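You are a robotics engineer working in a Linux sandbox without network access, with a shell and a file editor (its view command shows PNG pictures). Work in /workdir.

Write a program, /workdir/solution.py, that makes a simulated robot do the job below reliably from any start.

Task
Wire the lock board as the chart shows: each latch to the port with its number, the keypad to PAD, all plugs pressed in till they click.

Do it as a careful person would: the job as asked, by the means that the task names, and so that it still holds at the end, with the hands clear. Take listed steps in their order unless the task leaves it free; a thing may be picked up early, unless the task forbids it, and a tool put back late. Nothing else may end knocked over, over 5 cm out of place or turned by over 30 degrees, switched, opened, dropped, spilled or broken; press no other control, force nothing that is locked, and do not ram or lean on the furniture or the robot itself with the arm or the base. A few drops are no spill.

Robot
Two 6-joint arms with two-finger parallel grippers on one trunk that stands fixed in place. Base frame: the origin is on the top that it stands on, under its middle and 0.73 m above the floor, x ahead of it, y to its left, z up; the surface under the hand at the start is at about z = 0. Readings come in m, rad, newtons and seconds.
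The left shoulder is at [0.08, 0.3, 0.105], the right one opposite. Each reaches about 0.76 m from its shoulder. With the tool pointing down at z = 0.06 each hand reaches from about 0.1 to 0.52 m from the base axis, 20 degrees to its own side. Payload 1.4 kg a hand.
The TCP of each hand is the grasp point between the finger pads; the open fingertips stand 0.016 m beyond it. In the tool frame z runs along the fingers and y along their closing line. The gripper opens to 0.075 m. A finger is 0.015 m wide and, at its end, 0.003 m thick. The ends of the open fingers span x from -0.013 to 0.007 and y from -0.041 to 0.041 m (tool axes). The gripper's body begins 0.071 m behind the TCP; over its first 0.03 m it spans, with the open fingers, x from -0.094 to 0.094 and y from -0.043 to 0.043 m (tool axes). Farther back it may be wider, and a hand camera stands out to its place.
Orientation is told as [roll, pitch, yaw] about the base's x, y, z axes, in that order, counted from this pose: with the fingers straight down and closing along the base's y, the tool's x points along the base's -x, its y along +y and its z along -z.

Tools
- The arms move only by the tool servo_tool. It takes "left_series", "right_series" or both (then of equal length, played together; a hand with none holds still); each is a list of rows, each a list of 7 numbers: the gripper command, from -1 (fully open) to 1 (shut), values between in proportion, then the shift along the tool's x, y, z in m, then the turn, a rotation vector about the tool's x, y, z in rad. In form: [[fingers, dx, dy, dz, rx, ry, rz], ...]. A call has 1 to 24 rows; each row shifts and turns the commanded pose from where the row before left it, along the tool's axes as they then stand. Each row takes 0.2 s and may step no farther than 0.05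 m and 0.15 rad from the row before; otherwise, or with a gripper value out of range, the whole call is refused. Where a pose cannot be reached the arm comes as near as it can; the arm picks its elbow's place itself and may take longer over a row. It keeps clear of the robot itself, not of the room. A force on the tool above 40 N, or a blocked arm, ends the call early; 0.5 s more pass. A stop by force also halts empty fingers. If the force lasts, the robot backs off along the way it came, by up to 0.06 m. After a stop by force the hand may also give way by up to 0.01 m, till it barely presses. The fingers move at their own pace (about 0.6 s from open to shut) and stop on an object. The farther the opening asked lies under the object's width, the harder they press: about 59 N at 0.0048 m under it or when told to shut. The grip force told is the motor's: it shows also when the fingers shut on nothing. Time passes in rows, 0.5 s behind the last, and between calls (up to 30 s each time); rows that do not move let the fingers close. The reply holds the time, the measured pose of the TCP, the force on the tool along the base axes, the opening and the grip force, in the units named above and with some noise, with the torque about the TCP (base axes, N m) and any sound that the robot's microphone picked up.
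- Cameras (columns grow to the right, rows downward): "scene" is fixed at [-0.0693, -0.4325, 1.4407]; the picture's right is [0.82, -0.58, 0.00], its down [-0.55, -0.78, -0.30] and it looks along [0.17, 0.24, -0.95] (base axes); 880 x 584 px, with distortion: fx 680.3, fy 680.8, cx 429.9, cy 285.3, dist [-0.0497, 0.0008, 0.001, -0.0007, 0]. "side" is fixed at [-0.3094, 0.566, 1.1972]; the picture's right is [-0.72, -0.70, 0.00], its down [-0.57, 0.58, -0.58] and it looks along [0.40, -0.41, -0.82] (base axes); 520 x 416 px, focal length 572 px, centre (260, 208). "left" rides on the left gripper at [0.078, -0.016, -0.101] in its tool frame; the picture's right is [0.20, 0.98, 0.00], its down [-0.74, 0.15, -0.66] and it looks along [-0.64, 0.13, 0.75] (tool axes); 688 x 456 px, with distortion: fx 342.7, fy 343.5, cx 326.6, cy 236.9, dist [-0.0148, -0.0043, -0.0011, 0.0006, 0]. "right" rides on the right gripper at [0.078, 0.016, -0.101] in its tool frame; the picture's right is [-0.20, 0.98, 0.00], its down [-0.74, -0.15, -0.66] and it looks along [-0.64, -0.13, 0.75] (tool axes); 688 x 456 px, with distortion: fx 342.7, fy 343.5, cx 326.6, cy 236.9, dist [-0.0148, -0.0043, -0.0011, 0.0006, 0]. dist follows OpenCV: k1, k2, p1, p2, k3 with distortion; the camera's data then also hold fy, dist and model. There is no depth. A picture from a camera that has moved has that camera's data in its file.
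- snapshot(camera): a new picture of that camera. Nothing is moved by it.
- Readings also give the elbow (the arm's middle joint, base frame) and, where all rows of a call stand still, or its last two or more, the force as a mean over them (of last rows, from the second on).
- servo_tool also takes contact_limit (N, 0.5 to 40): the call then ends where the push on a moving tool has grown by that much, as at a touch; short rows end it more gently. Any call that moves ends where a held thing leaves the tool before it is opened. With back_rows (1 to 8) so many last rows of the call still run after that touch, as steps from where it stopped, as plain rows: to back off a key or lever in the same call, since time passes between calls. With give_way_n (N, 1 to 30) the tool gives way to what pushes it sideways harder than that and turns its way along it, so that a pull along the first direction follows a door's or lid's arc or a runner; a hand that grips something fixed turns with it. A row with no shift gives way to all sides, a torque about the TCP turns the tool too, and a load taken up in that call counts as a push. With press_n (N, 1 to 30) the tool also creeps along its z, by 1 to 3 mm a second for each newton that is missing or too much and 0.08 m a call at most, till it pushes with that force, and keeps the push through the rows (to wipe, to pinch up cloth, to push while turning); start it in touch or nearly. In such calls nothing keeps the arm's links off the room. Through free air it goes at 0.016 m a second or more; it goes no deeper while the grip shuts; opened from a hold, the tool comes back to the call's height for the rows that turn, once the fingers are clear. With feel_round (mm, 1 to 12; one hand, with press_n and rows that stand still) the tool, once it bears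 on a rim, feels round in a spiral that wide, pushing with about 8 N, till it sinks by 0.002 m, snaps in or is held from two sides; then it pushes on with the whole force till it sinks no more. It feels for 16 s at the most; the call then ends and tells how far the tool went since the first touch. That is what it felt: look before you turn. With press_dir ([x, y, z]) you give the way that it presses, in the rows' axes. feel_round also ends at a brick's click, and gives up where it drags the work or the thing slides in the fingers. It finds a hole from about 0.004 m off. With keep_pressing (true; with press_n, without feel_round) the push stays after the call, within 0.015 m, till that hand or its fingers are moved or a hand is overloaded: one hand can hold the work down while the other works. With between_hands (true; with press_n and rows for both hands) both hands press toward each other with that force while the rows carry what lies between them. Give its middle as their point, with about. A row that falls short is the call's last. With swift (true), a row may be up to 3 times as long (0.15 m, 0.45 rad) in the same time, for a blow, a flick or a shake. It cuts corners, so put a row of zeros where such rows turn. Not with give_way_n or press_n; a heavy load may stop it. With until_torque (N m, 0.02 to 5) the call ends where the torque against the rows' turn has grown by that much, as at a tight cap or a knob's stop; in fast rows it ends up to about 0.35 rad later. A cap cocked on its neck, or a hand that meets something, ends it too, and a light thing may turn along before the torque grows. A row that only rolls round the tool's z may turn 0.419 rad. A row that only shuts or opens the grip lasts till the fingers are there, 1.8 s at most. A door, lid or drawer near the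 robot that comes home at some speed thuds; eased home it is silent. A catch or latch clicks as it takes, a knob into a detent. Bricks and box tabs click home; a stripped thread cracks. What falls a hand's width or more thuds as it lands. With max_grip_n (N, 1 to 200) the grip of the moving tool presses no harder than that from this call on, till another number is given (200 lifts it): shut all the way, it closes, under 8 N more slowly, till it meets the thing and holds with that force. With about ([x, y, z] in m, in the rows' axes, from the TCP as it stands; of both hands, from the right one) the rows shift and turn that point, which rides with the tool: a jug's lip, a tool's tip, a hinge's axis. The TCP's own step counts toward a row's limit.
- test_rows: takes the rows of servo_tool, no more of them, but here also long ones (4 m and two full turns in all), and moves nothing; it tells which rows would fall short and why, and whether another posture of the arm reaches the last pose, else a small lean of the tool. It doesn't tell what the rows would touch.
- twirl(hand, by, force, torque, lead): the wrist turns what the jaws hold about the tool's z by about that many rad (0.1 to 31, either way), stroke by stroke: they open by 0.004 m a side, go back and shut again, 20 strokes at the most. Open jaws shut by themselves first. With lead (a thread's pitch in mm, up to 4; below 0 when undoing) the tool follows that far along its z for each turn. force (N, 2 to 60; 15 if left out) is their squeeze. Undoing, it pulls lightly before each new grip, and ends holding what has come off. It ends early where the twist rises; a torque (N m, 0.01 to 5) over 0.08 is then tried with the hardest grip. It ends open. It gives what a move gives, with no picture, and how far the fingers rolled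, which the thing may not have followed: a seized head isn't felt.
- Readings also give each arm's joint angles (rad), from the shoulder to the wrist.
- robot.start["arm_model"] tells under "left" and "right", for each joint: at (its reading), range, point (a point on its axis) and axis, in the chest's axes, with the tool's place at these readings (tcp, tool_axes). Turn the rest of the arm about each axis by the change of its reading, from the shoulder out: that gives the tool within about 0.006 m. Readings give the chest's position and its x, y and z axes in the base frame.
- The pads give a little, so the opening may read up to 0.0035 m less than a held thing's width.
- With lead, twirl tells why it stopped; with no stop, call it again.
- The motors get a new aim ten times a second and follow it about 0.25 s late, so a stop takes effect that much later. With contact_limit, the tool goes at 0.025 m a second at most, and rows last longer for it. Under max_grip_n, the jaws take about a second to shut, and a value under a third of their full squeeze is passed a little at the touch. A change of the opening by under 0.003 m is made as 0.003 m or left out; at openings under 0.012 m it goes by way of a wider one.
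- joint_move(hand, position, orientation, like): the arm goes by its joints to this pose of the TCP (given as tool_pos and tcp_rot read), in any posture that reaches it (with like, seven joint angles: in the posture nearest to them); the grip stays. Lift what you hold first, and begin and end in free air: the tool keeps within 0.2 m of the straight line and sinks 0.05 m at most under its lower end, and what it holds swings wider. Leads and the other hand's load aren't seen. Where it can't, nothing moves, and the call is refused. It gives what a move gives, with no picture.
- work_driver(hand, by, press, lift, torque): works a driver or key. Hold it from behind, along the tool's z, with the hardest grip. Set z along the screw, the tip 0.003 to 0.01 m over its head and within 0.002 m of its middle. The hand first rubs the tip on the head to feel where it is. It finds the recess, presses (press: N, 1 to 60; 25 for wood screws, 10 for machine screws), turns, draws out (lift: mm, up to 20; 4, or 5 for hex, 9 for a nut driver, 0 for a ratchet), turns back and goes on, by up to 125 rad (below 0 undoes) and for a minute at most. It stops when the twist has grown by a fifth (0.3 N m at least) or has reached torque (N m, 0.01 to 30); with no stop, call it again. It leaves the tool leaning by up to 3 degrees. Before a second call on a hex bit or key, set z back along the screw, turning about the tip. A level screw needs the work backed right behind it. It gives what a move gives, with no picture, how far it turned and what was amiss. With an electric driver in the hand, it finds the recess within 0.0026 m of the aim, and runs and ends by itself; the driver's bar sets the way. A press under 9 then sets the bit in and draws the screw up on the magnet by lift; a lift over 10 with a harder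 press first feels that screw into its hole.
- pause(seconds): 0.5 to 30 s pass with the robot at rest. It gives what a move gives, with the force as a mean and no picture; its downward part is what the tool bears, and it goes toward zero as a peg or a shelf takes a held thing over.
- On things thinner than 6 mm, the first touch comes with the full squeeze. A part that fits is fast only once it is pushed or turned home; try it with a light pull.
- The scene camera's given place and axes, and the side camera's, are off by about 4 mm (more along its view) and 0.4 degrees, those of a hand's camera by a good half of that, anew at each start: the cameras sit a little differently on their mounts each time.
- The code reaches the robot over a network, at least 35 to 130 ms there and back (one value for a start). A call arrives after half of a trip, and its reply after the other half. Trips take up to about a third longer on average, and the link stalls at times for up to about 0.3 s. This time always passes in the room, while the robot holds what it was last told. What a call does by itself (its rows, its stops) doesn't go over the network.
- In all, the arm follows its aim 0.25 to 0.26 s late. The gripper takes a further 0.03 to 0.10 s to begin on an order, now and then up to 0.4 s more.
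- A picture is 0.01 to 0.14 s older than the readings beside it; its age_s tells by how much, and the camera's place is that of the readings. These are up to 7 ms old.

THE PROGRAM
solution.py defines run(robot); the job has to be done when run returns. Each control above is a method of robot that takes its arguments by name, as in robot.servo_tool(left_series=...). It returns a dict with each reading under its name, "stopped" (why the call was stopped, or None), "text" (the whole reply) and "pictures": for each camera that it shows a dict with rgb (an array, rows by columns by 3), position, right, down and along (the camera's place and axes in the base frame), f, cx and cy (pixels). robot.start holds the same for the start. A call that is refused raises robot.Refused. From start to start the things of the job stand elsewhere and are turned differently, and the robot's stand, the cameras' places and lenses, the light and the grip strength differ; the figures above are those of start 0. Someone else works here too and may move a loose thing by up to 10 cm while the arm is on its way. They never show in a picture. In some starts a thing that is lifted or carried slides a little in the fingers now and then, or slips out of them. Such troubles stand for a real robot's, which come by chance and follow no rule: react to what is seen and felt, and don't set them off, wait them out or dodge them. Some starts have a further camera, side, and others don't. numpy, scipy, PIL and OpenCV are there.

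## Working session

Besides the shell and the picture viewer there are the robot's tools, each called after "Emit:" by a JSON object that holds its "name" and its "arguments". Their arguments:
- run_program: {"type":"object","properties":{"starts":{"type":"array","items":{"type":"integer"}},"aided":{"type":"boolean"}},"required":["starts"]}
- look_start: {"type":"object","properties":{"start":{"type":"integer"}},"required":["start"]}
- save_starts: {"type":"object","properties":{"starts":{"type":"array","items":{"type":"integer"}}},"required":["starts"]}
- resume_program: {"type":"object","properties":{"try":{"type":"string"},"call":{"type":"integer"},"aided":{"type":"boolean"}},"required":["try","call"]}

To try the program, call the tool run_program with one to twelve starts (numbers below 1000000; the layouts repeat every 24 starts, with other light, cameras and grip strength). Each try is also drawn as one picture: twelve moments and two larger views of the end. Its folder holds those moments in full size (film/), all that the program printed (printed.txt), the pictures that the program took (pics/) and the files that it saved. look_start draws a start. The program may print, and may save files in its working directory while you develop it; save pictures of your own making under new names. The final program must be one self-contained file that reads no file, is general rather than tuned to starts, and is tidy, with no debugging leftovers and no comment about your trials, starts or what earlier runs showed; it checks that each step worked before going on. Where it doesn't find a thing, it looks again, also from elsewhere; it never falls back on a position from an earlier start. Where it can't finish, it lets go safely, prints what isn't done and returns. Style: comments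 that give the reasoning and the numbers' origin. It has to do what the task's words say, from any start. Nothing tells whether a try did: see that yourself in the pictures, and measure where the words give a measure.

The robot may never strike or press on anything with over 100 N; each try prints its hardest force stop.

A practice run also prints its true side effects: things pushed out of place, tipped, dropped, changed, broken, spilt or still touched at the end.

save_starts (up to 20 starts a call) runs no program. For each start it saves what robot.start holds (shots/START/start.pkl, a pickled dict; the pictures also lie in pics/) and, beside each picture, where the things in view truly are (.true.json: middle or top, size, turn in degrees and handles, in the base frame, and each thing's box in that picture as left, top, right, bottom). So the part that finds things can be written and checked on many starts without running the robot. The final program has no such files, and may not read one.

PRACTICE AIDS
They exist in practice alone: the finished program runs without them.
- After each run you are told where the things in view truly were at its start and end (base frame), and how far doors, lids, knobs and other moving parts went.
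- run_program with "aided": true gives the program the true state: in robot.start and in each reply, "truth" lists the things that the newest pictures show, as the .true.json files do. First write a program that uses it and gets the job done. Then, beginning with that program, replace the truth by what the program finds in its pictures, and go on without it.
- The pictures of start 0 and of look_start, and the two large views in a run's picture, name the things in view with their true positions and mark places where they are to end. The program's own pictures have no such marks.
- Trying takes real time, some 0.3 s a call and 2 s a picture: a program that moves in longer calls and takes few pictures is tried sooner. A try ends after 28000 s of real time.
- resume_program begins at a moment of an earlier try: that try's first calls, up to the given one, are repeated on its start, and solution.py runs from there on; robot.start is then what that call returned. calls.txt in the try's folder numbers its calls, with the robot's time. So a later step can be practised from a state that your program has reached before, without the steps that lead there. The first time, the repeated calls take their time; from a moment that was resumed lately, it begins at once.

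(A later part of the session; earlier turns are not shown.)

Emit:
{"name": "run_program", "arguments": {"starts": [105,117,113,110,2045,2040,2003,2098,2039,2028,2029,2047]}}

```text
start 105: the program ran to its end; ended at 1195 s after 716 calls; force stops 2, the hardest at 40 N; side effects: none; picture: runs/050_start105/film.png
truly, at the start (base frame, m): red lead middle [0.132, 0.527, 0.003]; red plug middle [0.094, 0.438, 0.007], turned -9.0 degrees; red plug middle [0.142, 0.43, 0.007], turned -9.0 degrees; red lead middle [0.142, -0.039, 0.003]; red plug middle [0.174, 0.052, 0.007], turned 175.0 degrees; red plug middle [0.126, 0.056, 0.007], turned 175.0 degrees; red lead middle [0.317, 0.68, 0.003]; red plug middle [0.295, 0.585, 0.007], turned 1.0 degrees; red plug middle [0.343, 0.586, 0.007], turned 1.0 degrees; red lead middle [0.35, -0.159, 0.003]; red plug middle [0.363, -0.063, 0.007], turned -173.0 degrees; red plug middle [0.315, -0.069, 0.007], turned -173.0 degrees; red lead middle [0.514, 0.647, 0.003]; red plug middle [0.473, 0.56, 0.007], turned -11.0 degrees; red plug middle [0.52, 0.551, 0.007], turned -11.0 degrees; red lead middle [0.433, -0.115, 0.003]
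truly, at the end (base frame, m): red lead middle [0.372, 0.322, 0.069]; red plug middle [0.408, 0.227, 0.031], turned -119.0 degrees; red plug middle [0.31, 0.405, 0.031], turned -44.0 degrees; red lead middle [0.459, 0.151, 0.084]; red plug middle [0.39, 0.105, 0.031], turned -134.0 degrees; red plug middle [0.45, 0.227, 0.031], turned -120.0 degrees; red lead middle [0.334, 0.352, 0.076]; red plug middle [0.39, 0.405, 0.031], turned -29.0 degrees; red plug middle [0.366, 0.283, 0.031], turned 149.0 degrees; red lead middle [0.369, 0.147, 0.074]; red plug middle [0.31, 0.105, 0.031], turned -75.0 degrees; red plug middle [0.365, 0.227, 0.032], turned -91.0 degrees; red lead middle [0.48, 0.345, 0.114]; red plug middle [0.45, 0.283, 0.031], turned -30.0 degrees; red plug middle [0.47, 0.405, 0.031], turned -60.0 degrees; red lead middle [0.438, 0.174, 0.045]
seated 14 t 1195.0 wall 2179

start 117: the program ran to its end; ended at 1240 s after 712 calls; force stops 1, the hardest at 40 N; side effects: none; picture: runs/050_start117/film.png
truly, at the start (base frame, m): red lead middle [0.182, 0.557, 0.003]; red plug middle [0.126, 0.478, 0.007], turned -21.0 degrees; red plug middle [0.171, 0.461, 0.007], turned -21.0 degrees; red lead middle [0.203, -0.17, 0.003]; red plug middle [0.245, -0.082, 0.007], turned 169.0 degrees; red plug middle [0.198, -0.073, 0.007], turned 169.0 degrees; red lead middle [0.366, 0.676, 0.003]; red plug middle [0.314, 0.595, 0.007], turned -18.0 degrees; red plug middle [0.359, 0.58, 0.007], turned -18.0 degrees; red lead middle [0.309, -0.159, 0.003]; red plug middle [0.338, -0.067, 0.007], turned 176.0 degrees; red plug middle [0.291, -0.064, 0.007], turned 176.0 degrees; red lead middle [0.429, 0.664, 0.003]; red plug middle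 [0.401, 0.57, 0.007], turned -1.0 degrees; red plug middle [0.449, 0.57, 0.007], turned -1.0 degrees; red lead middle [0.439, -0.126, 0.003]
truly, at the end (base frame, m): red lead middle [0.388, 0.31, 0.054]; red plug middle [0.408, 0.227, 0.031], turned -60.0 degrees; red plug middle [0.311, 0.405, 0.032], turned -15.0 degrees; red lead middle [0.312, 0.184, 0.07]; red plug middle [0.31, 0.105, 0.031], turned -165.0 degrees; red plug middle [0.366, 0.227, 0.031], turned 61.0 degrees; red lead middle [0.359, 0.373, 0.073]; red plug middle [0.366, 0.283, 0.031], turned -121.0 degrees; red plug middle [0.39, 0.405, 0.031], turned -31.0 degrees; red lead middle [0.447, 0.155, 0.055]; red plug middle [0.39, 0.105, 0.031], turned 0.0 degrees; red plug middle [0.45, 0.227, 0.031], turned -76.0 degrees; red lead middle [0.503, 0.342, 0.096]; red plug middle [0.47, 0.405, 0.031], turned -31.0 degrees; red plug middle [0.45, 0.283, 0.031], turned 120.0 degrees; red lead middle [0.444, 0.157, 0.039]
seated 14 t 1240.1 wall 2204

start 113: the program ran to its end; ended at 2554 s after 1655 calls; force stops 3, the hardest at 93 N; side effects: none; picture: runs/050_start113/film.png
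truly, at the start (base frame, m): red lead middle [0.112, 0.569, 0.003]; red plug middle [0.169, 0.49, 0.007], turned 21.0 degrees; red lead middle [0.228, -0.131, 0.003]; red plug middle [0.246, -0.036, 0.007], turned -176.0 degrees; red plug middle [0.198, -0.039, 0.007], turned -176.0 degrees; red lead middle [0.276, 0.654, 0.003]; red plug middle [0.283, 0.557, 0.007], turned 19.0 degrees; red plug middle [0.328, 0.572, 0.007], turned 19.0 degrees; red lead middle [0.327, -0.132, 0.003]; red plug middle [0.336, -0.036, 0.007], turned -171.0 degrees; red plug middle [0.289, -0.044, 0.007], turned -171.0 degrees; red lead middle [0.416, 0.646, 0.003]; red plug middle [0.402, 0.55, 0.007], turned 6.0 degrees; red plug middle [0.45, 0.555, 0.007], turned 6.0 degrees; red lead middle [0.451, -0.147, 0.003]; red plug middle [0.505, -0.067, 0.007], turned 160.0 degrees
truly, at the end (base frame, m): red lead middle [0.346, 0.334, 0.053]; red plug middle [0.366, 0.283, 0.031], turned 14.0 degrees; red plug middle [0.39, 0.405, 0.031], turned -44.0 degrees; red lead middle [0.418, 0.137, 0.058]; red plug middle [0.39, 0.105, 0.031], turned -164.0 degrees; red plug middle [0.451, 0.226, 0.032], turned 62.0 degrees; red lead middle [0.36, 0.325, 0.045]; red plug middle [0.407, 0.229, 0.032], turned -75.0 degrees; red plug middle [0.31, 0.404, 0.032], turned -109.0 degrees; red lead middle [0.432, 0.173, 0.034]; red plug middle [0.47, 0.105, 0.031], turned -60.0 degrees; red plug middle [0.407, 0.283, 0.032], turned -66.0 degrees; red lead middle [0.464, 0.345, 0.036]; red plug middle [0.45, 0.283, 0.032], turned -30.0 degrees; red plug middle [0.469, 0.405, 0.033], turned 120.0 degrees; red lead middle [0.367, 0.152, 0.045]
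Setback: the plug does not click into port 5
Setback: the plug can't be pushed in as it is held
Setback: the plug can't be pushed in as it is held
Setback: the plug can't be pushed in as it is held
Setback: the plug sits badly in the fingers
Setback: the plug can't be pushed in as it is held
Setback: the plug sits badly in the fingers
Setback: the plug can't be pushed in as it is held
Setback: the plug keeps moving
Setback: the left arm was stopped: stopped in row 1 (left hand): the force on the tool passed its limit at 93 N (the readings are from after the stop); the commanded pose is now the measured one
The plug has come out of port 5
Setback: the plug sits badly in the fingers
seated 14 t 2554.4 wall 4609

start 110: the program ran to its end; ended at 1134 s after 668 calls; force stops 2, the hardest at 40 N; side effects: none; picture: runs/050_start110/film.png
truly, at the start (base frame, m): red lead middle [0.144, 0.527, 0.003]; red plug middle [0.104, 0.439, 0.007], turned -10.0 degrees; red plug middle [0.151, 0.431, 0.007], turned -10.0 degrees; red lead middle [0.181, -0.09, 0.003]; red plug middle [0.163, 0.005, 0.007], turned -155.0 degrees; red plug middle [0.119, -0.015, 0.007], turned -155.0 degrees; red lead middle [0.339, 0.655, 0.003]; red plug middle [0.294, 0.57, 0.007], turned -17.0 degrees; red plug middle [0.339, 0.558, 0.007], turned -16.0 degrees; red lead middle [0.289, -0.112, 0.003]; red plug middle [0.321, -0.021, 0.007], turned 175.0 degrees; red plug middle [0.273, -0.017, 0.007], turned 175.0 degrees; red lead middle [0.429, 0.641, 0.003]; red plug middle [0.389, 0.555, 0.007], turned -14.0 degrees; red plug middle [0.43, 0.544, 0.007], turned -6.0 degrees; red lead middle [0.427, -0.169, 0.003]
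truly, at the end (base frame, m): red lead middle [0.443, 0.365, 0.111]; red plug middle [0.45, 0.283, 0.031], turned -30.0 degrees; red plug middle [0.47, 0.405, 0.031], turned -30.0 degrees; red lead middle [0.454, 0.142, 0.069]; red plug middle [0.39, 0.105, 0.031], turned -135.0 degrees; red plug middle [0.45, 0.226, 0.031], turned -90.0 degrees; red lead middle [0.383, 0.33, 0.074]; red plug middle [0.408, 0.228, 0.031], turned -164.0 degrees; red plug middle [0.31, 0.405, 0.031], turned -15.0 degrees; red lead middle [0.42, 0.17, 0.054]; red plug middle [0.408, 0.283, 0.031], turned 30.0 degrees; red plug middle [0.47, 0.105, 0.031], turned -165.0 degrees; red lead middle [0.377, 0.312, 0.056]; red plug middle [0.366, 0.283, 0.031], turned -31.0 degrees; red plug middle [0.39, 0.405, 0.031], turned -30.0 degrees; red lead middle [0.371, 0.146, 0.07]
seated 14 t 1133.8 wall 2183

start 2045: the program ran to its end; ended at 1755 s after 1109 calls; force stops 1, the hardest at 40 N; side effects: none; picture: runs/050_start2045/film.png
truly, at the start (base frame, m): red lead middle [0.144, 0.603, 0.003]; red plug middle [0.151, 0.506, 0.007], turned 18.0 degrees; red plug middle [0.196, 0.521, 0.007], turned 18.0 degrees; red lead middle [0.222, -0.15, 0.004]; red plug middle [0.261, -0.062, 0.007], turned 170.0 degrees; red plug middle [0.213, -0.052, 0.007], turned 170.0 degrees; red lead middle [0.281, 0.668, 0.003]; red plug middle [0.317, 0.578, 0.007], turned 36.0 degrees; red plug middle [0.356, 0.606, 0.007], turned 36.0 degrees; red lead middle [0.315, -0.156, 0.003]; red plug middle [0.353, -0.067, 0.007], turned 171.0 degrees; red plug middle [0.306, -0.059, 0.007], turned 171.0 degrees; red lead middle [0.562, 0.63, 0.003]; red plug middle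 [0.499, 0.557, 0.007], turned -27.0 degrees; red plug middle [0.541, 0.535, 0.007], turned -27.0 degrees; red lead middle [0.478, -0.16, 0.003]
truly, at the end (base frame, m): red lead middle [0.414, 0.327, 0.047]; red plug middle [0.366, 0.283, 0.031], turned 165.0 degrees; red plug middle [0.39, 0.405, 0.031], turned -31.0 degrees; red lead middle [0.305, 0.186, 0.071]; red plug middle [0.366, 0.227, 0.031], turned -104.0 degrees; red lead middle [0.362, 0.316, 0.084]; red plug middle [0.31, 0.405, 0.031], turned -15.0 degrees; red plug middle [0.408, 0.227, 0.031], turned 180.0 degrees; red lead middle [0.455, 0.138, 0.048]; red plug middle [0.45, 0.227, 0.031], turned 0.0 degrees; red plug middle [0.39, 0.105, 0.031], turned -164.0 degrees; red lead middle [0.443, 0.352, 0.047]; red plug middle [0.45, 0.283, 0.031], turned 59.0 degrees; red plug middle [0.47, 0.405, 0.031], turned 30.0 degrees; red lead middle [0.409, 0.197, 0.05]; red plug middle [0.47, 0.105, 0.032], turned -30.0 degrees
The plug has come out of port 2
Setback: the plug can't be pushed in as it is held
Setback: the plug has turned in the fingers
Setback: the plug does not click into port 1
Setback: the plug can't be pushed in as it is held
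seated 14 t 1754.6 wall 3130

start 2040: the program ran to its end; ended at 1300 s after 711 calls; force stops 2, the hardest at 40 N; side effects: none; picture: runs/050_start2040/film.png
truly, at the start (base frame, m): red lead middle [0.175, 0.276, 0.003]; red plug middle [0.132, 0.189, 0.007], turned -13.0 degrees; red plug middle [0.179, 0.179, 0.007], turned -13.0 degrees; red lead middle [0.272, -0.47, 0.004]; red plug middle [0.254, -0.377, 0.007], turned -152.0 degrees; red plug middle [0.209, -0.394, 0.007], turned -154.0 degrees; red lead middle [0.336, 0.357, 0.003]; red plug middle [0.286, 0.274, 0.007], turned -17.0 degrees; red plug middle [0.332, 0.26, 0.007], turned -17.0 degrees; red lead middle [0.321, -0.431, 0.003]; red plug middle [0.343, -0.338, 0.007], turned 178.0 degrees; red plug middle [0.297, -0.337, 0.007], turned -172.0 degrees; red lead middle [0.525, 0.354, 0.003]; red plug middle [0.461, 0.281, 0.007], turned -27.0 degrees; red plug middle [0.504, 0.259, 0.007], turned -27.0 degrees; red lead middle [0.418, -0.45, 0.003]
truly, at the end (base frame, m): red lead middle [0.364, -0.003, 0.047]; red plug middle [0.408, -0.073, 0.031], turned 120.0 degrees; red plug middle [0.31, 0.105, 0.032], turned 164.0 degrees; red lead middle [0.43, -0.125, 0.049]; red plug middle [0.469, -0.195, 0.032], turned -122.0 degrees; red plug middle [0.408, -0.017, 0.031], turned -14.0 degrees; red lead middle [0.402, 0.025, 0.064]; red plug middle [0.365, -0.017, 0.032], turned 164.0 degrees; red plug middle [0.39, 0.105, 0.031], turned -61.0 degrees; red lead middle [0.436, -0.15, 0.093]; red plug middle [0.39, -0.195, 0.031], turned 45.0 degrees; red plug middle [0.45, -0.073, 0.031], turned 90.0 degrees; red lead middle [0.484, 0.02, 0.058];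 red plug middle [0.45, -0.017, 0.031], turned 120.0 degrees; red plug middle [0.47, 0.105, 0.031], turned -61.0 degrees; red lead middle [0.377, -0.147, 0.061]
Setback: the plug is no longer where it was
Setback: the plug can't be pushed in as it is held
seated 14 t 1300.4 wall 2243

start 2003: the program ran to its end; ended at 1395 s after 822 calls; force stops 3, the hardest at 40 N; side effects: none; picture: runs/050_start2003/film.png
truly, at the start (base frame, m): red lead middle [0.199, 0.286, 0.003]; red plug middle [0.195, 0.189, 0.007], turned 12.0 degrees; red plug middle [0.242, 0.199, 0.007], turned 12.0 degrees; red lead middle [0.196, -0.475, 0.003]; red plug middle [0.202, -0.378, 0.007], turned -169.0 degrees; red plug middle [0.155, -0.387, 0.007], turned -168.0 degrees; red lead middle [0.332, 0.305, 0.003]; red plug middle [0.283, 0.221, 0.007], turned -17.0 degrees; red plug middle [0.329, 0.208, 0.007], turned -17.0 degrees; red lead middle [0.26, -0.462, 0.003]; red plug middle [0.291, -0.371, 0.007], turned 174.0 degrees; red plug middle [0.243, -0.365, 0.007], turned 174.0 degrees; red lead middle [0.49, 0.28, 0.003]; red plug middle [0.422, 0.212, 0.007], turned -31.0 degrees; red plug middle [0.463, 0.187, 0.007], turned -31.0 degrees; red lead middle [0.45, -0.461, 0.003]
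truly, at the end (base frame, m): red lead middle [0.484, -0.021, 0.052]; red plug middle [0.45, -0.067, 0.031], turned 135.0 degrees; red plug middle [0.47, 0.055, 0.031], turned -61.0 degrees; red lead middle [0.382, -0.193, 0.055]; red plug middle [0.31, -0.245, 0.031], turned -150.0 degrees; red plug middle [0.366, -0.123, 0.031], turned -91.0 degrees; red lead middle [0.366, -0.03, 0.035]; red plug middle [0.408, -0.123, 0.031], turned 31.0 degrees; red plug middle [0.31, 0.055, 0.031], turned 29.0 degrees; red lead middle [0.387, -0.161, 0.051]; red plug middle [0.39, -0.244, 0.032], turned -155.0 degrees; red plug middle [0.45, -0.124, 0.032], turned -164.0 degrees; red lead middle [0.345, -0.017, 0.056]; red plug middle [0.39, 0.055, 0.031], turned -60.0 degrees; red plug middle [0.366, -0.067, 0.031], turned -104.0 degrees; red lead middle [0.433, -0.17, 0.048]
seated 14 t 1395.0 wall 2654

start 2098: the program ran to its end; ended at 1100 s after 649 calls; force stops 0; side effects: none; picture: runs/050_start2098/film.png
truly, at the start (base frame, m): red lead middle [0.227, 0.368, 0.003]; red plug middle [0.215, 0.272, 0.007], turned 7.0 degrees; red plug middle [0.263, 0.278, 0.007], turned 7.0 degrees; red lead middle [0.235, -0.446, 0.005]; red plug middle [0.264, -0.354, 0.007], turned 178.0 degrees; red plug middle [0.217, -0.35, 0.007], turned 176.0 degrees; red lead middle [0.338, 0.372, 0.003]; red plug middle [0.309, 0.279, 0.007], turned -4.0 degrees; red plug middle [0.357, 0.276, 0.007], turned -4.0 degrees; red lead middle [0.317, -0.42, 0.003]; red plug middle [0.358, -0.332, 0.007], turned 169.0 degrees; red plug middle [0.31, -0.323, 0.007], turned 169.0 degrees; red lead middle [0.494, 0.317, 0.003]; red plug middle [0.458, 0.228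, 0.007], turned -8.0 degrees; red plug middle [0.505, 0.221, 0.007], turned -8.0 degrees; red lead middle [0.484, -0.438, 0.003]
truly, at the end (base frame, m): red lead middle [0.465, 0.01, 0.055]; red plug middle [0.45, -0.017, 0.031], turned -149.0 degrees; red plug middle [0.47, 0.105, 0.031], turned -75.0 degrees; red lead middle [0.378, -0.15, 0.092]; red plug middle [0.311, -0.195, 0.032], turned 163.0 degrees; red plug middle [0.366, -0.073, 0.031], turned -105.0 degrees; red lead middle [0.367, 0.007, 0.057]; red plug middle [0.31, 0.104, 0.032], turned -59.0 degrees; red plug middle [0.408, -0.073, 0.031], turned -60.0 degrees; red lead middle [0.466, -0.102, 0.078]; red plug middle [0.47, -0.195, 0.031], turned -120.0 degrees; red plug middle [0.408, -0.017, 0.031], turned -104.0 degrees; red lead middle [0.356, 0.01, 0.078]; red plug middle [0.389, 0.104, 0.032], turned -62.0 degrees; red plug middle [0.366, -0.017, 0.031], turned -15.0 degrees; red lead middle [0.427, -0.137, 0.097]
seated 14 t 1099.6 wall 1973

start 2039: the program ran to its end; ended at 1793 s after 1108 calls; force stops 1, the hardest at 40 N; side effects: none; picture: runs/050_start2039/film.png
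truly, at the start (base frame, m): red lead middle [0.107, 0.555, 0.003]; red plug middle [0.117, 0.459, 0.007], turned 20.0 degrees; red plug middle [0.162, 0.475, 0.007], turned 20.0 degrees; red lead middle [0.144, -0.057, 0.003]; red plug middle [0.127, 0.039, 0.007], turned -156.0 degrees; red plug middle [0.084, 0.019, 0.007], turned -156.0 degrees; red lead middle [0.269, 0.628, 0.003]; red plug middle [0.252, 0.533, 0.007], turned 4.0 degrees; red plug middle [0.3, 0.536, 0.007], turned 4.0 degrees; red lead middle [0.302, -0.143, 0.003]; red plug middle [0.327, -0.05, 0.007], turned 179.0 degrees; red plug middle [0.279, -0.049, 0.007], turned 179.0 degrees; red lead middle [0.446, 0.654, 0.003]; red plug middle [0.447, 0.557, 0.007], turned 14.0 degrees; red plug middle [0.493, 0.569, 0.007], turned 14.0 degrees; red lead middle [0.419, -0.136, 0.003]
truly, at the end (base frame, m): red lead middle [0.41, 0.336, 0.043]; red plug middle [0.367, 0.284, 0.034], turned 59.0 degrees; red plug middle [0.39, 0.405, 0.032], turned -31.0 degrees; red lead middle [0.36, 0.148, 0.051]; red plug middle [0.31, 0.105, 0.032], turned -179.0 degrees; red plug middle [0.365, 0.227, 0.032], turned 45.0 degrees; red lead middle [0.354, 0.303, 0.044]; red plug middle [0.408, 0.227, 0.031], turned -75.0 degrees; red plug middle [0.31, 0.405, 0.031], turned 91.0 degrees; red lead middle [0.42, 0.173, 0.044]; red plug middle [0.47, 0.105, 0.031], turned -165.0 degrees; red plug middle [0.408, 0.282, 0.032], turned -60.0 degrees; red lead middle [0.45, 0.327, 0.037]; red plug middle [0.471, 0.405, 0.032], turned -59.0 degrees; red plug middle [0.45, 0.283, 0.031], turned 135.0 degrees; red lead middle [0.455, 0.163, 0.049]
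Setback: the fingers hold no plug by its body
Setback: the plug does not click into port 3
Setback: the plug is no longer where it was
Setback: the plug does not click into port 3
Setback: the plug has turned in the fingers
seated 14 t 1793.3 wall 3073

start 2028: the program ran to its end; ended at 1403 s after 788 calls; force stops 1, the hardest at 40 N; side effects: none; picture: runs/050_start2028/film.png
truly, at the start (base frame, m): red lead middle [0.125, 0.557, 0.003]; red plug middle [0.067, 0.48, 0.007], turned -22.0 degrees; red plug middle [0.112, 0.461, 0.007], turned -22.0 degrees; red lead middle [0.187, -0.21, 0.003]; red plug middle [0.205, -0.114, 0.007], turned -176.0 degrees; red plug middle [0.157, -0.117, 0.007], turned -176.0 degrees; red lead middle [0.257, 0.57, 0.003]; red plug middle [0.231, 0.476, 0.007], turned -1.0 degrees; red plug middle [0.279, 0.475, 0.007], turned -1.0 degrees; red lead middle [0.288, -0.183, 0.003]; red plug middle [0.312, -0.089, 0.007], turned 180.0 degrees; red plug middle [0.264, -0.089, 0.007], turned 180.0 degrees; red lead middle [0.355, 0.569, 0.003]; red plug middle [0.316, 0.48, 0.007], turned -9.0 degrees; red plug middle [0.364, 0.472, 0.007], turned -9.0 degrees; red lead middle [0.434, -0.164, 0.003]
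truly, at the end (base frame, m): red lead middle [0.422, 0.28, 0.061]; red plug middle [0.4, 0.233, 0.031], turned -165.0 degrees; red plug middle [0.42, 0.355, 0.031], turned -60.0 degrees; red lead middle [0.366, 0.12, 0.056]; red plug middle [0.42, 0.055, 0.032], turned -90.0 degrees; red plug middle [0.358, 0.233, 0.031], turned -150.0 degrees; red lead middle [0.336, 0.259, 0.061]; red plug middle [0.26, 0.355, 0.032], turned -16.0 degrees; red plug middle [0.357, 0.176, 0.032], turned 30.0 degrees; red lead middle [0.379, 0.116, 0.052]; red plug middle [0.4, 0.177, 0.031], turned -149.0 degrees; red plug middle [0.34, 0.055, 0.032], turned -90.0 degrees; red lead middle [0.344, 0.304, 0.061]; red plug middle [0.34, 0.355, 0.032], turned -45.0 degrees; red plug middle [0.315, 0.233, 0.032], turned 180.0 degrees; red lead middle [0.307, 0.121, 0.044]
Setback: the plug can't be pushed in as it is held
Setback: the plug can't be pushed in as it is held
seated 14 t 1402.5 wall 2570

start 2029: the program ran to its end; ended at 1344 s after 688 calls; force stops 0; side effects: none; picture: runs/050_start2029/film.png
truly, at the start (base frame, m): red lead middle [0.168, 0.522, 0.003]; red plug middle [0.102, 0.452, 0.007], turned -29.0 degrees; red plug middle [0.144, 0.428, 0.007], turned -29.0 degrees; red lead middle [0.203, -0.119, 0.004]; red plug middle [0.216, -0.022, 0.007], turned -175.0 degrees; red plug middle [0.168, -0.028, 0.007], turned -175.0 degrees; red lead middle [0.344, 0.681, 0.003]; red plug middle [0.307, 0.592, 0.007], turned -8.0 degrees; red plug middle [0.355, 0.585, 0.007], turned -8.0 degrees; red lead middle [0.375, -0.15, 0.003]; red plug middle [0.357, -0.055, 0.007], turned -155.0 degrees; red plug middle [0.313, -0.075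, 0.007], turned -155.0 degrees; red lead middle [0.592, 0.601, 0.003]; red plug middle [0.522, 0.534, 0.007], turned -32.0 degrees; red plug middle [0.563, 0.509, 0.007], turned -32.0 degrees; red lead middle [0.501, -0.15, 0.003]
truly, at the end (base frame, m): red lead middle [0.168, 0.522, 0.003]; red plug middle [0.102, 0.452, 0.007], turned -29.0 degrees; red plug middle [0.144, 0.428, 0.007], turned -29.0 degrees; red lead middle [0.205, -0.118, 0.003]; red plug middle [0.218, -0.021, 0.007], turned -170.0 degrees; red plug middle [0.168, -0.028, 0.007], turned -175.0 degrees; red lead middle [0.344, 0.681, 0.003]; red plug middle [0.307, 0.592, 0.007], turned -8.0 degrees; red plug middle [0.355, 0.585, 0.007], turned -8.0 degrees; red lead middle [0.375, -0.15, 0.003]; red plug middle [0.357, -0.055, 0.007], turned -155.0 degrees; red plug middle [0.313, -0.075, 0.007], turned -155.0 degrees; red lead middle [0.592, 0.601, 0.003]; red plug middle [0.522, 0.534, 0.007], turned -32.0 degrees; red plug middle [0.563, 0.509, 0.007], turned -32.0 degrees; red lead middle [0.501, -0.15, 0.003]
Setback: the plug does not click into keypad
Setback: the plug is no longer where it was
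Setback: no blue lead is in reach for keypad
Setback: no blue lead is in reach for keypad
Setback: no blue lead is in reach for keypad
Setback: no blue lead is in reach for keypad
Setback: no blue lead is in reach for keypad
Setback: no blue lead is in reach for keypad
Setback: no blue lead is in reach for keypad
Setback: no blue lead is in reach for keypad
Setback: no blue lead is in reach for keypad
Setback: no blue lead is in reach for keypad
Setback: no blue lead is in reach for keypad
Setback: no blue lead is in reach for keypad
Setback: no blue lead is in reach for keypad
Setback: the plug can't be taken as it lies
Setback: no blue lead is in reach for keypad
Setback: no blue lead is in reach for keypad
Setback: no blue lead is in reach for keypad
Setback: no blue lead is in reach for keypad
seated 0 t 1343.9 wall 1865

start 2047: the program ran to its end; ended at 1455 s after 874 calls; force stops 0; side effects: none; picture: runs/050_start2047/film.png
truly, at the start (base frame, m): red lead middle [0.184, 0.565, 0.003]; red plug middle [0.11, 0.502, 0.007], turned -35.0 degrees; red plug middle [0.15, 0.474, 0.007], turned -35.0 degrees; red lead middle [0.202, -0.155, 0.003]; red plug middle [0.22, -0.06, 0.007], turned -177.0 degrees; red plug middle [0.172, -0.063, 0.007], turned -177.0 degrees; red lead middle [0.303, 0.667, 0.003]; red plug middle [0.299, 0.57, 0.007], turned 11.0 degrees; red plug middle [0.346, 0.58, 0.007], turned 11.0 degrees; red lead middle [0.336, -0.15, 0.003]; red plug middle [0.336, -0.053, 0.007], turned -166.0 degrees; red plug middle [0.289, -0.065, 0.007], turned -166.0 degrees; red lead middle [0.392, 0.668, 0.003]; red plug middle [0.398, 0.572, 0.007], turned 18.0 degrees; red plug middle [0.444, 0.586, 0.007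], turned 18.0 degrees; red lead middle [0.404, -0.143, 0.003]
truly, at the end (base frame, m): red lead middle [0.349, 0.349, 0.075]; red plug middle [0.365, 0.283, 0.032], turned 14.0 degrees; red plug middle [0.39, 0.405, 0.031], turned -46.0 degrees; red lead middle [0.366, 0.181, 0.061]; red plug middle [0.31, 0.105, 0.031], turned 179.0 degrees; red plug middle [0.366, 0.227, 0.031], turned 75.0 degrees; red lead middle [0.371, 0.309, 0.067]; red plug middle [0.31, 0.405, 0.031], turned -16.0 degrees; red plug middle [0.408, 0.227, 0.032], turned 60.0 degrees; red lead middle [0.433, 0.178, 0.039]; red plug middle [0.47, 0.105, 0.031], turned -45.0 degrees; red plug middle [0.409, 0.283, 0.032], turned -60.0 degrees; red lead middle [0.509, 0.342, 0.074]; red plug middle [0.47, 0.405, 0.031], turned -60.0 degrees; red plug middle [0.45, 0.283, 0.031], turned 105.0 degrees; red lead middle [0.438, 0.18, 0.042]
Setback: the left arm was stopped: stopped in row 4 (left hand): the held thing left the tool; the commanded pose is now the measured one
seated 14 t 1454.7 wall 2700
```

```bash
cd /workdir; python3 dev/leads.py 050; cat dev/platechk.txt | sort -k3 -n | head -12; cat dev/lg.sh; cat dev/f.sh; W=200 dev/lg.sh 050_start2029 | head -120
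```

```text
050/11 2 93 L>0,-270 (9,-272)LO[16.0]>-60,-290 (-48,-284)
050/11 5 438 L>-140,270 (-153,312)!click (-146,267)!asheld (-152,262) LO>-160,290!sits L>-140,270 (-111,291)
050/11 3 749 L>-80,270!asheld L>80,290!asheld L>80,290!sits L>80,290 (40,248)!asheld (29,246)LO[16.7]>60,270 (28,264)
050/11 1 1156 L>80,290 (58,294)!sits (41,296)LO[19.0]>20,330 (30,322)!asheld LO>20,270 (142,221)!the plug keeps moving (141,220)
050/11 6 308 L>-140,-270 (-125,-254)POP
050/20 5 391 L>-60,270 (-153,307)LO[17.9]>-60,270 (-17,316)
050/20 3 473 L>20,270 (6,312)!asheld (-6,301)
050/20 1 606 L>20,270 (16,261)!asheld (-7,254)LO[16.4]>20,330 (25,328)
050/20 b 3 L>-160,50 (-116,-38)LO[19.7]>-140,-270!click !gone !reach !reach !reach !reach !reach !reach !reach !reach !reach !reach !reach !reach !reach !aslies !reach !reach !reach !reach
050/20 5 327 L>-20,270 (-106,238)!grip (-89,238)LO[19.2]>-80,290 (-65,229)
050/20 3 465 L>-60,290 (-87,277) (-82,42)!gone (-81,48)!click LO>20,270 (42,303)!the plug has turned in the fingers (46,316)
050/20 2 86 L>-40,-250 NoneLO>80,-270 (80,-301)
050/20 4 214 !gone L>-140,-290 (-142,-314)
050/20 5 375 L>-220,150 (-205,158)!asheld (-230,170)
050/20 2 88 L>-60,-250 (-18,-235) (9,8)!asheld (-7,-11)
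050/20 6 260 L>-140,-270 (-192,-259)POP
050/20 3 608 L>20,270 (10,282)!the plug has turned in the fingers (20,277)
050/20 1 768 L>20,270 (30,260) (64,26)LO[18.6]>20,270 (46,270)!asheld LO>80,290 (27,237)
050/20 2 97 L>-80,-270 (11,-235)!left (14,-234)LO[20.3]>-80,-270 (-57,-282)
Counter({'leads': 78, 'first L': 77, 'trouble L': 18, 'reach': 17, 'asheld': 10, 'click': 3, 'sits': 3, 'gone': 3, 'the plug has turned in the fingers': 2, 'the plug keeps moving': 1, 'aslies': 1, 'grip': 1, 'first drag': 1, 'trouble drag': 1, 'left': 1})
2064 0 0.21 0.53 [410. -34.  18.] 0.0 [-315.  315.]
2002 10 0.22 0.48 [404. -34.  18.] 0.0 [-315.  315.]
2048 8 0.24 0.00 [395. 275.  18.] 0.0 [-195.  255.]
2006 14 0.25 0.00 [394. 267.  18.] 0.0 [-180.  270.]
2033 17 0.30 0.00 [424. 253.  18.] 0.0 [-250.  200.]
2021 5 0.31 0.00 [405. 257.  18.] 0.0 [-315.  315.]
2003 11 0.32 0.00 [406. -88.  18.] 0.0 [-175.  275.]
2078 14 0.32 0.00 [408. 247.  18.] 0.0 [-190.  260.]
2008 16 0.33 0.00 [410.   6.  18.] 0.0 [-315.  315.]
2099 11 0.33 0.00 [421. -99.  18.] 0.0 [-315.  315.]
2059 19 0.34 0.00 [405. 245.  18.] 0.0 [-315.  315.]
2071 7 0.34 0.00 [406. 246.  18.] 0.0 [-220.  230.]
#!/bin/bash
# lg.sh RUN [grep-args]
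sed 's/ w *[0-9]*\]/]/; s/  */ /g; s/ guess ([^)]*)//; s/ mid \[[^]]*\]//; s/ rot \[[^]]*\]//' /workdir/runs/$1/log.txt | cut -c1-${W:-170}
#!/bin/bash
# f.sh RUN from to
/workdir/dev/lg.sh $1 | awk -v a=$2 -v b=$3 '{n=$2+0; if ($1!="[") n=substr($1,2)+0; if (n>=a && n<=b) print}'
[ 0 0.0] plate score 0.49 [409.9 251.7 18. ] 0.0
[ 3 5.6] plate score 0.48 [409.9 251.7 18. ] 0.0
[ 3 5.6] plate [409.9 251.7 18. ] 0.0 chart (np.float64(-345.0), np.float64(105.0)) spots 335 mounts [array([ 78.7, -14.8, -101.2]), array([ 77.8, 16.3, -97.8])]
[ 3 5.6] === CONNECT blue keypad PAD
[ 5 10.3] plate score 0.15 [416.4 258.4 18. ] -4.0
[ 5 10.3] v1 right [ -81.8 -159.2 144.9] f-116 t-29 r-2 marks 27 d[ 6.7 -6.5 -8. ] 
[ 7 13.7] v2 right [-244.2 -401.8 140.5] f-120 t-0 r1 marks 12 d[-1.9 3.6 1.3] 
[ 7 13.7] plugs (0.2s) b[-301.7 -405.6 8.3] hd-149 tl90 y0.0 q0.89; b[-277.7 -448.1 9.1] hd-150 tl90 y0.0 q0.70
[ 9 18.8] v3 right [-318.2 -211.3 158.3] f150 t45 r-0 marks 0 d[0. 0. 0.] 
[ 9 18.8] plugs (0.0s) 
[ 11 22.1] v4 right [-296.4 -429.8 138.1] f-150 t0 r0 marks 0 d[0. 0. 0.] 
[ 11 22.1] plugs (0.1s) b[-301.7 -405.9 8.4] hd-150 tl90 y0.0 q0.90; b[-277. -448.3 7.6] hd-151 tl90 y0.0 q0.87
[ 11 22.1] best of 2: 11.2 b[-301.7 -405.9 8.4] hd-150 tl90 y0.0 q0.90 left [-295.5 -402.3 16.2] f-150 t35 r-0
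[ 14 30.9] plate score 0.31 [408.9 245.2 18. ] 0.0
[ 14 30.9] v5 left [-38.2 94.9 140.5] f-60 t30 r-0 marks 0 d[0. 0. 0.] 
[ 16 32.7] plate score 0.36 [405.4 246.5 18. ] 0.0
[ 16 32.7] v6 left [-25.4 66.7 144.6] f-60 t15 r-2 marks 19 d[-0.1 1.3 -0.2] 
[ 18 37.6] v7 left [-271.2 -387.4 61.9] f-150 t35 r-1 marks 0 d[0. 0. 0.] 
[ 18 37.6] track b[-302.7 -407.6 12.4] hd-149 tl90 y0.0 q0.89 
[ 18 37.6] grasp 6.3 [-296.5 -403.6 20.1] f-149 t35 r-2 (x1.5 y0.0 z10.5 a55) 0.032
[ 20 39.0] v8 left [-286.3 -398.2 36.8] f-149 t35 r-3 marks 0 d[0. 0. 0.] 
[ 20 39.0] track b[-302.3 -407.6 13.7] hd-150 tl90 y0.0 q0.90 
[ 22 41.2] settled off [0.3 0.6 2.8]
[ 26 45.5] v9 left [-297.8 -400.7 67.6] f-149 t36 r-1 marks 0 d[0. 0. 0.] 
[ 26 45.5] held (x1.0 y0.0 z11.6 a57) q0.88 span 15.0 tip [-325.8 -417.4 60. ] 
[ 26 45.5] hang [-260. -250. 2.] True
[ 26 45.5] best of 1: 12.9 b[-238.8 -263.2 9. ] hd-77 tl90 y0.0 q1.00 left [-240.9 -253.9 15.1] f103 t-35 r-0
[ 26 45.5] best of 1: 9.7 b[-281.2 -236.8 9. ] hd-167 tl90 y0.0 q1.00 left [-276.4 -235.7 16.5] f-167 t15 r0
[ 26 45.5] hang [-260. -190. 2.] True
[ 26 45.5] best of 1: 12.3 b[-242.5 -207.9 9. ] hd-91 tl90 y0.0 q1.00 left [-242.4 -198.3 15.1] f89 t-35 r-0
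[ 26 45.5] best of 1: 9.2 b[-277.5 -172.1 9. ] hd179 tl90 y0.0 q1.00 left [-272.5 -172.2 16.5] f179 t15 r0
[ 26 45.5] hang [-260. -30. 2.] False
[ 26 45.5] hang [-260. 30. 2.] False
[ 26 45.5] hang [-220. 70. 2.] False
[ 26 45.5] hang [-200. 10. 2.] False
[ 26 45.5] hang [-140. -270. 2.] True
[ 26 45.5] best of 1: 12.0 b[-115.3 -266.4 9. ] hd-37 tl90 y0.0 q1.00 left [-122.9 -260.7 15.1] f143 t-35 r-0
[ 26 45.5] best of 1: 8.6 b[-164.7 -273.6 9. ] hd-127 tl90 y0.0 q1.00 left [-161.8 -269.6 16.5] f-127 t15 r0
[ 26 45.5] hang [-160. 50. 2.] True
[ 26 45.5] best of 1: 8.0 b[-185. 50.8 9. ] hd133 tl90 y0.0 q1.00 left [-181.2 46.8 18.4] f133 t15 r0
[ 26 45.5] best of 1: 7.3 b[-135. 49.2 9. ] hd43 tl90 y0.0 q1.00 left [-140. 44.5 17.4] f43 t25 r0
[ 26 45.5] LAYING [-160. 50. 2.]
[ 26 45.5] cp source [-301.7 -405.9 8.4]
[ 26 45.5] TURN (x1.0 y0.0 z11.6 a57) -> 25 at [ -80.5 -202. 18. ] way [0. 1. 0.] tilts [-20. -20.]
[ 28 60.9] plate score 0.12 [412.3 252.3 18. ] 0.0
[ 28 60.9] v10 left [ -81.6 -222.8 59.1] f90 t-20 r0 marks 0 d[0. 0. 0.] 
[ 28 60.9] held (x0.5 y0.1 z12.0 a54) q0.86 span 15.0 tip [ -81.6 -212.4 26.9] 
[ 29 62.9] settled off [ 1.3 0.5 -1.7]
[ 30 64.8] bear [0. 4. 0.] aim [ -80.5 -197.3 10.6] got [ -79.7 -194.9 8.5] F [ 2.5 -4.6 0.7]
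[ 32 65.8] plate score 0.14 [411.5 250.7 18. ] 0.0
[ 32 65.8] v11 left [ -85.9 -205.5 54.9] f90 t-18 r-1 marks 8 d[-1.2 -0.1 -1.7] 
[ 32 65.8] held (x-2.5 y0.1 z14.0 a36) q0.89 span 15.1 tip [ -86.3 -204.9 18.5] 
[ 37 79.3] INSERT keypad (x-2.5 y0.1 z14.0 a36) facing 90
[ 37 79.3] route gap 7
[ 40 86.6] v12 left [-152.3 -88.3 81.6] f90 t-36 r0 marks 12 d[ 0.4 -0.4 -0.1] 
[ 40 86.6] held (x-2.5 y0.0 z14.0 a33) q0.94 span 15.0 tip [-152.1 -99.6 46.6] 
[ 41 89.9] land [-151.9 -96.7 17.8] F [0.8 0. 9.6]
[ 42 89.9] v13 left [-152.3 -87.8 53.4] f90 t-33 r-0 marks 10 d[-0.5 -0.9 0.3] TIP [-152.4 -97.6 18.1]
[ 42 89.9] held (x-2.3 y-0.1 z13.8 a31) q0.89 span 15.0 tip [-152.5 -98.3 18.2] 
[ 42 89.9] GAUGED (x-2.4 y-0.1 z14.0 a31) tip [-152.5 -98.4 18. ]
[ 43 93.2] land [-159.8 -101.7 18.1] F [1.8 0. 6.9]
[ 44 93.2] v14 left [-160.3 -92.1 53.6] f90 t-32 r1 marks 10 d[ 0.2 -0.2 -0.1] TIP [-159.6 -101.9 18. ]
[ 45 96.3] land [-168.1 -99.1 18.8] F [ 1.3 -1.5 5.7]
[ 46 96.3] v15 left [-167.9 -89.8 54.4] f90 t-32 r-1 marks 4 d[-0.5 -0.4 -0.1] TIP [-168.6 -99.5 18.8]
[ 47 99.4] land [-159.9 -94.6 17.8] F [ 0.9 -0.6 7.8]
[ 48 99.4] v16 left [-160. -85.9 53.9] f90 t-30 r1 marks 11 d[0.5 0.1 0.2] TIP [-159.4 -94.4 17.9]
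[ 49 102.5] land [-168. -95.4 17.8] F [-1.3 -2. 6. ]
[ 50 102.5] v17 left [-167.4 -86.6 53.6] f90 t-31 r-1 marks 4 d[ 0.1 -0.4 0. ] TIP [-167.9 -95.9 17.8]
[ 51 105.6] land [-166.8 -96.1 17.9] F [-0.9 -0.4 7.9]
[ 52 105.6] v18 left [-166.4 -86.9 53.8] f90 t-30 r-0 marks 6 d[ 0.1 0.2 -0. ] TIP [-166.7 -95.9 17.9]
[ 53 108.7] land [-165. -96.6 17.8] F [-1.7 0.3 6. ]
[ 54 108.7] v19 left [-165. -87. 53.5] f90 t-31 r-0 marks 6 d[-0.1 0.5 -0.1] TIP [-165.1 -96.2 17.7]
[ 55 111.8] land [-166.2 -98. 17.8] F [ 0.4 -0.2 9.2]
[ 56 111.8] v20 left [-166.2 -89. 53.7] f90 t-31 r-0 marks 6 d[-0.3 -0.3 0.1] TIP [-166.4 -98.3 17.9]
[ 57 114.9] land [-163.1 -100.6 18. ] F [ 1.2 1.8 10. ]
[ 58 114.9] v21 left [-162.7 -90.6 53.7] f90 t-31 r1 marks 9 d[ 0.6 0.6 -0.1] TIP [-162.4 -99.9 17.9]
[ 59 117.9] land [-166.3 -100.2 17.9] F [-0.6 0.2 7.5]
[ 60 117.9] v22 left [-166.5 -91.4 53.7] f90 t-31 r-0 marks 5 d[-0.5 -0.6 -0.1] TIP [-166.8 -100.8 17.9]
[ 64 121.2] v23 left [-180.9 -87.7 84.6] f90 t-33 r0 marks 12 d[-0.8 -0.2 -0.2] 
[ 64 121.2] held (x-2.3 y-0.0 z13.7 a34) q0.79 span 15.0 tip [-180.9 -96.5 49.4] 
[ 65 124.4] land [-179.5 -96.4 17.9] F [-0.3 0.2 7.4]
[ 66 124.4] v24 left [-180. -86.8 53.8] f90 t-34 r-0 marks 4 d[-0.5 0.2 0.8] TIP [-180. -96.2 18.7]
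[ 66 124.4] held (x-2.3 y0.0 z13.8 a34) q0.69 span 15.0 tip [-180. -96.4 18.6] 
[ 66 124.4] GAUGED (x-2.4 y0.1 z14.6 a34) tip [-179.9 -97. 18. ]
[ 67 127.7] land [-164.9 -98.4 14.8] F [ 1. -1.4 5.5]
[ 68 127.7] v25 left [-165. -88.6 50.5] f90 t-34 r-0 marks 3 d[-0.1 -0.4 -0. ] TIP [-165.1 -98.8 14.7]
[ 69 129.7] !! servo_tool heard snap stopped None
[ 69 129.7] bear [ -0. -0. -18.] aim [-165. -97. 6.] got [-165.3 -96.7 2.9] F [ 0.2 0.7 18.1]
[ 73 134.3] === CONNECT blue PAD keypad
[ 75 138.6] v26 left [-210.2 -46.7 154.4] f-0 t30 r0 marks 10 d[ 0.1 0.9 -0.7] 
[ 75 138.6] plugs (0.3s) b[-115.6 -38.5 9.7] hd73 tl89 y0.0 q0.88
[ 77 144.6] v27 left [-209.6 -33.9 152.8] f150 t-14 r1 marks 33 d[ 0.8 -0.6 -0.3] 
[ 77 144.6] plugs (0.2s) b[-115.6 -38.4 9.9] hd75 tl89 y0.0 q0.91
[ 77 144.6] trace [-115.6 -38.4 9.9] 0.47; last [-106.5 -31. 2.3] zmax 86
[ 77 144.6] END b[-115.6 -38.4 9.9] hd75 tl89 y0.0 q0.91
[ 77 144.6] best of 1: 19.7 b[-115.6 -38.4 9.9] hd75 tl89 y0.0 q0.91 left [-120.9 -40.5 23.1] f-119 t2 r-15
[ 77 144.6] LAYOUT keypad
[ 77 144.6] best of 1: 2.2 b[-165. -97. 31.] hd0 tl0 y0.0 q1.00 left [-168.7 -97. 39.9] f180 t-15 r0
[ 77 144.6] hang [-260. -250. 2.] True
[ 77 144.6] best of 1: 12.1 b[-238.8 -263.2 9. ] hd-77 tl90 y0.0 q1.00 left [-240.9 -253.9 15.1] f103 t-35 r-0
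[ 77 144.6] best of 1: 8.9 b[-281.2 -236.8 9. ] hd-167 tl90 y0.0 q1.00 left [-276.4 -235.7 16.5] f-167 t15 r0
[ 77 144.6] hang [-260. -190. 2.] True
[ 77 144.6] best of 1: 11.7 b[-242.5 -207.9 9. ] hd-91 tl90 y0.0 q1.00 left [-242.4 -198.3 15.1] f89 t-35 r-0
[ 77 144.6] best of 1: 8.5 b[-277.5 -172.1 9. ] hd179 tl90 y0.0 q1.00 left [-272.5 -172.2 16.5] f179 t15 r0
[ 77 144.6] hang [-260. -30. 2.] False
[ 77 144.6] hang [-260. 30. 2.] False
[ 77 144.6] hang [-220. 70. 2.] False
[ 77 144.6] hang [-200. 10. 2.] False
[ 77 144.6] hang [-140. -270. 2.] True
[ 77 144.6] best of 1: 11.5 b[-115.3 -266.4 9. ] hd-37 tl90 y0.0 q1.00 left [-122.9 -260.7 15.1] f143 t-35 r-0
[ 77 144.6] best of 1: 8.4 b[-164.7 -273.6 9. ] hd-127 tl90 y0.0 q1.00 left [-160.7 -268.1 17.4] f-127 t25 r0
[ 77 144.6] hang [-160. 50. 2.] False
[ 77 144.6] LAYING [-140. -270. 2.]
[ 79 156.1] v28 left [-182.3 -95.6 92.2] f180 t-15 r0 marks 23 d[ 0.4 0.7 -0.1] 
[ 79 156.1] track b[-165. -97. 31.] hd0 tl0 y0.0 q1.00 
[ 79 156.1] grasp 2.0 [-168.7 -97. 39.9] f180 t-15 r0 (x-1.3 y0.0 z9.5 a15 n) 0.032
[ 81 158.0] v29 left [-174.9 -98. 57.7] f180 t-15 r0 marks 20 d[-0.1 -0.2 -0.1] 
[ 81 158.0] track b[-165. -97. 31.] hd0 tl0 y0.0 q1.00 
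[ 82 159.6] settled off [-1.1 -0.9 -0.1]
[ 87 170.5] !! servo_tool heard pop stopped None
```

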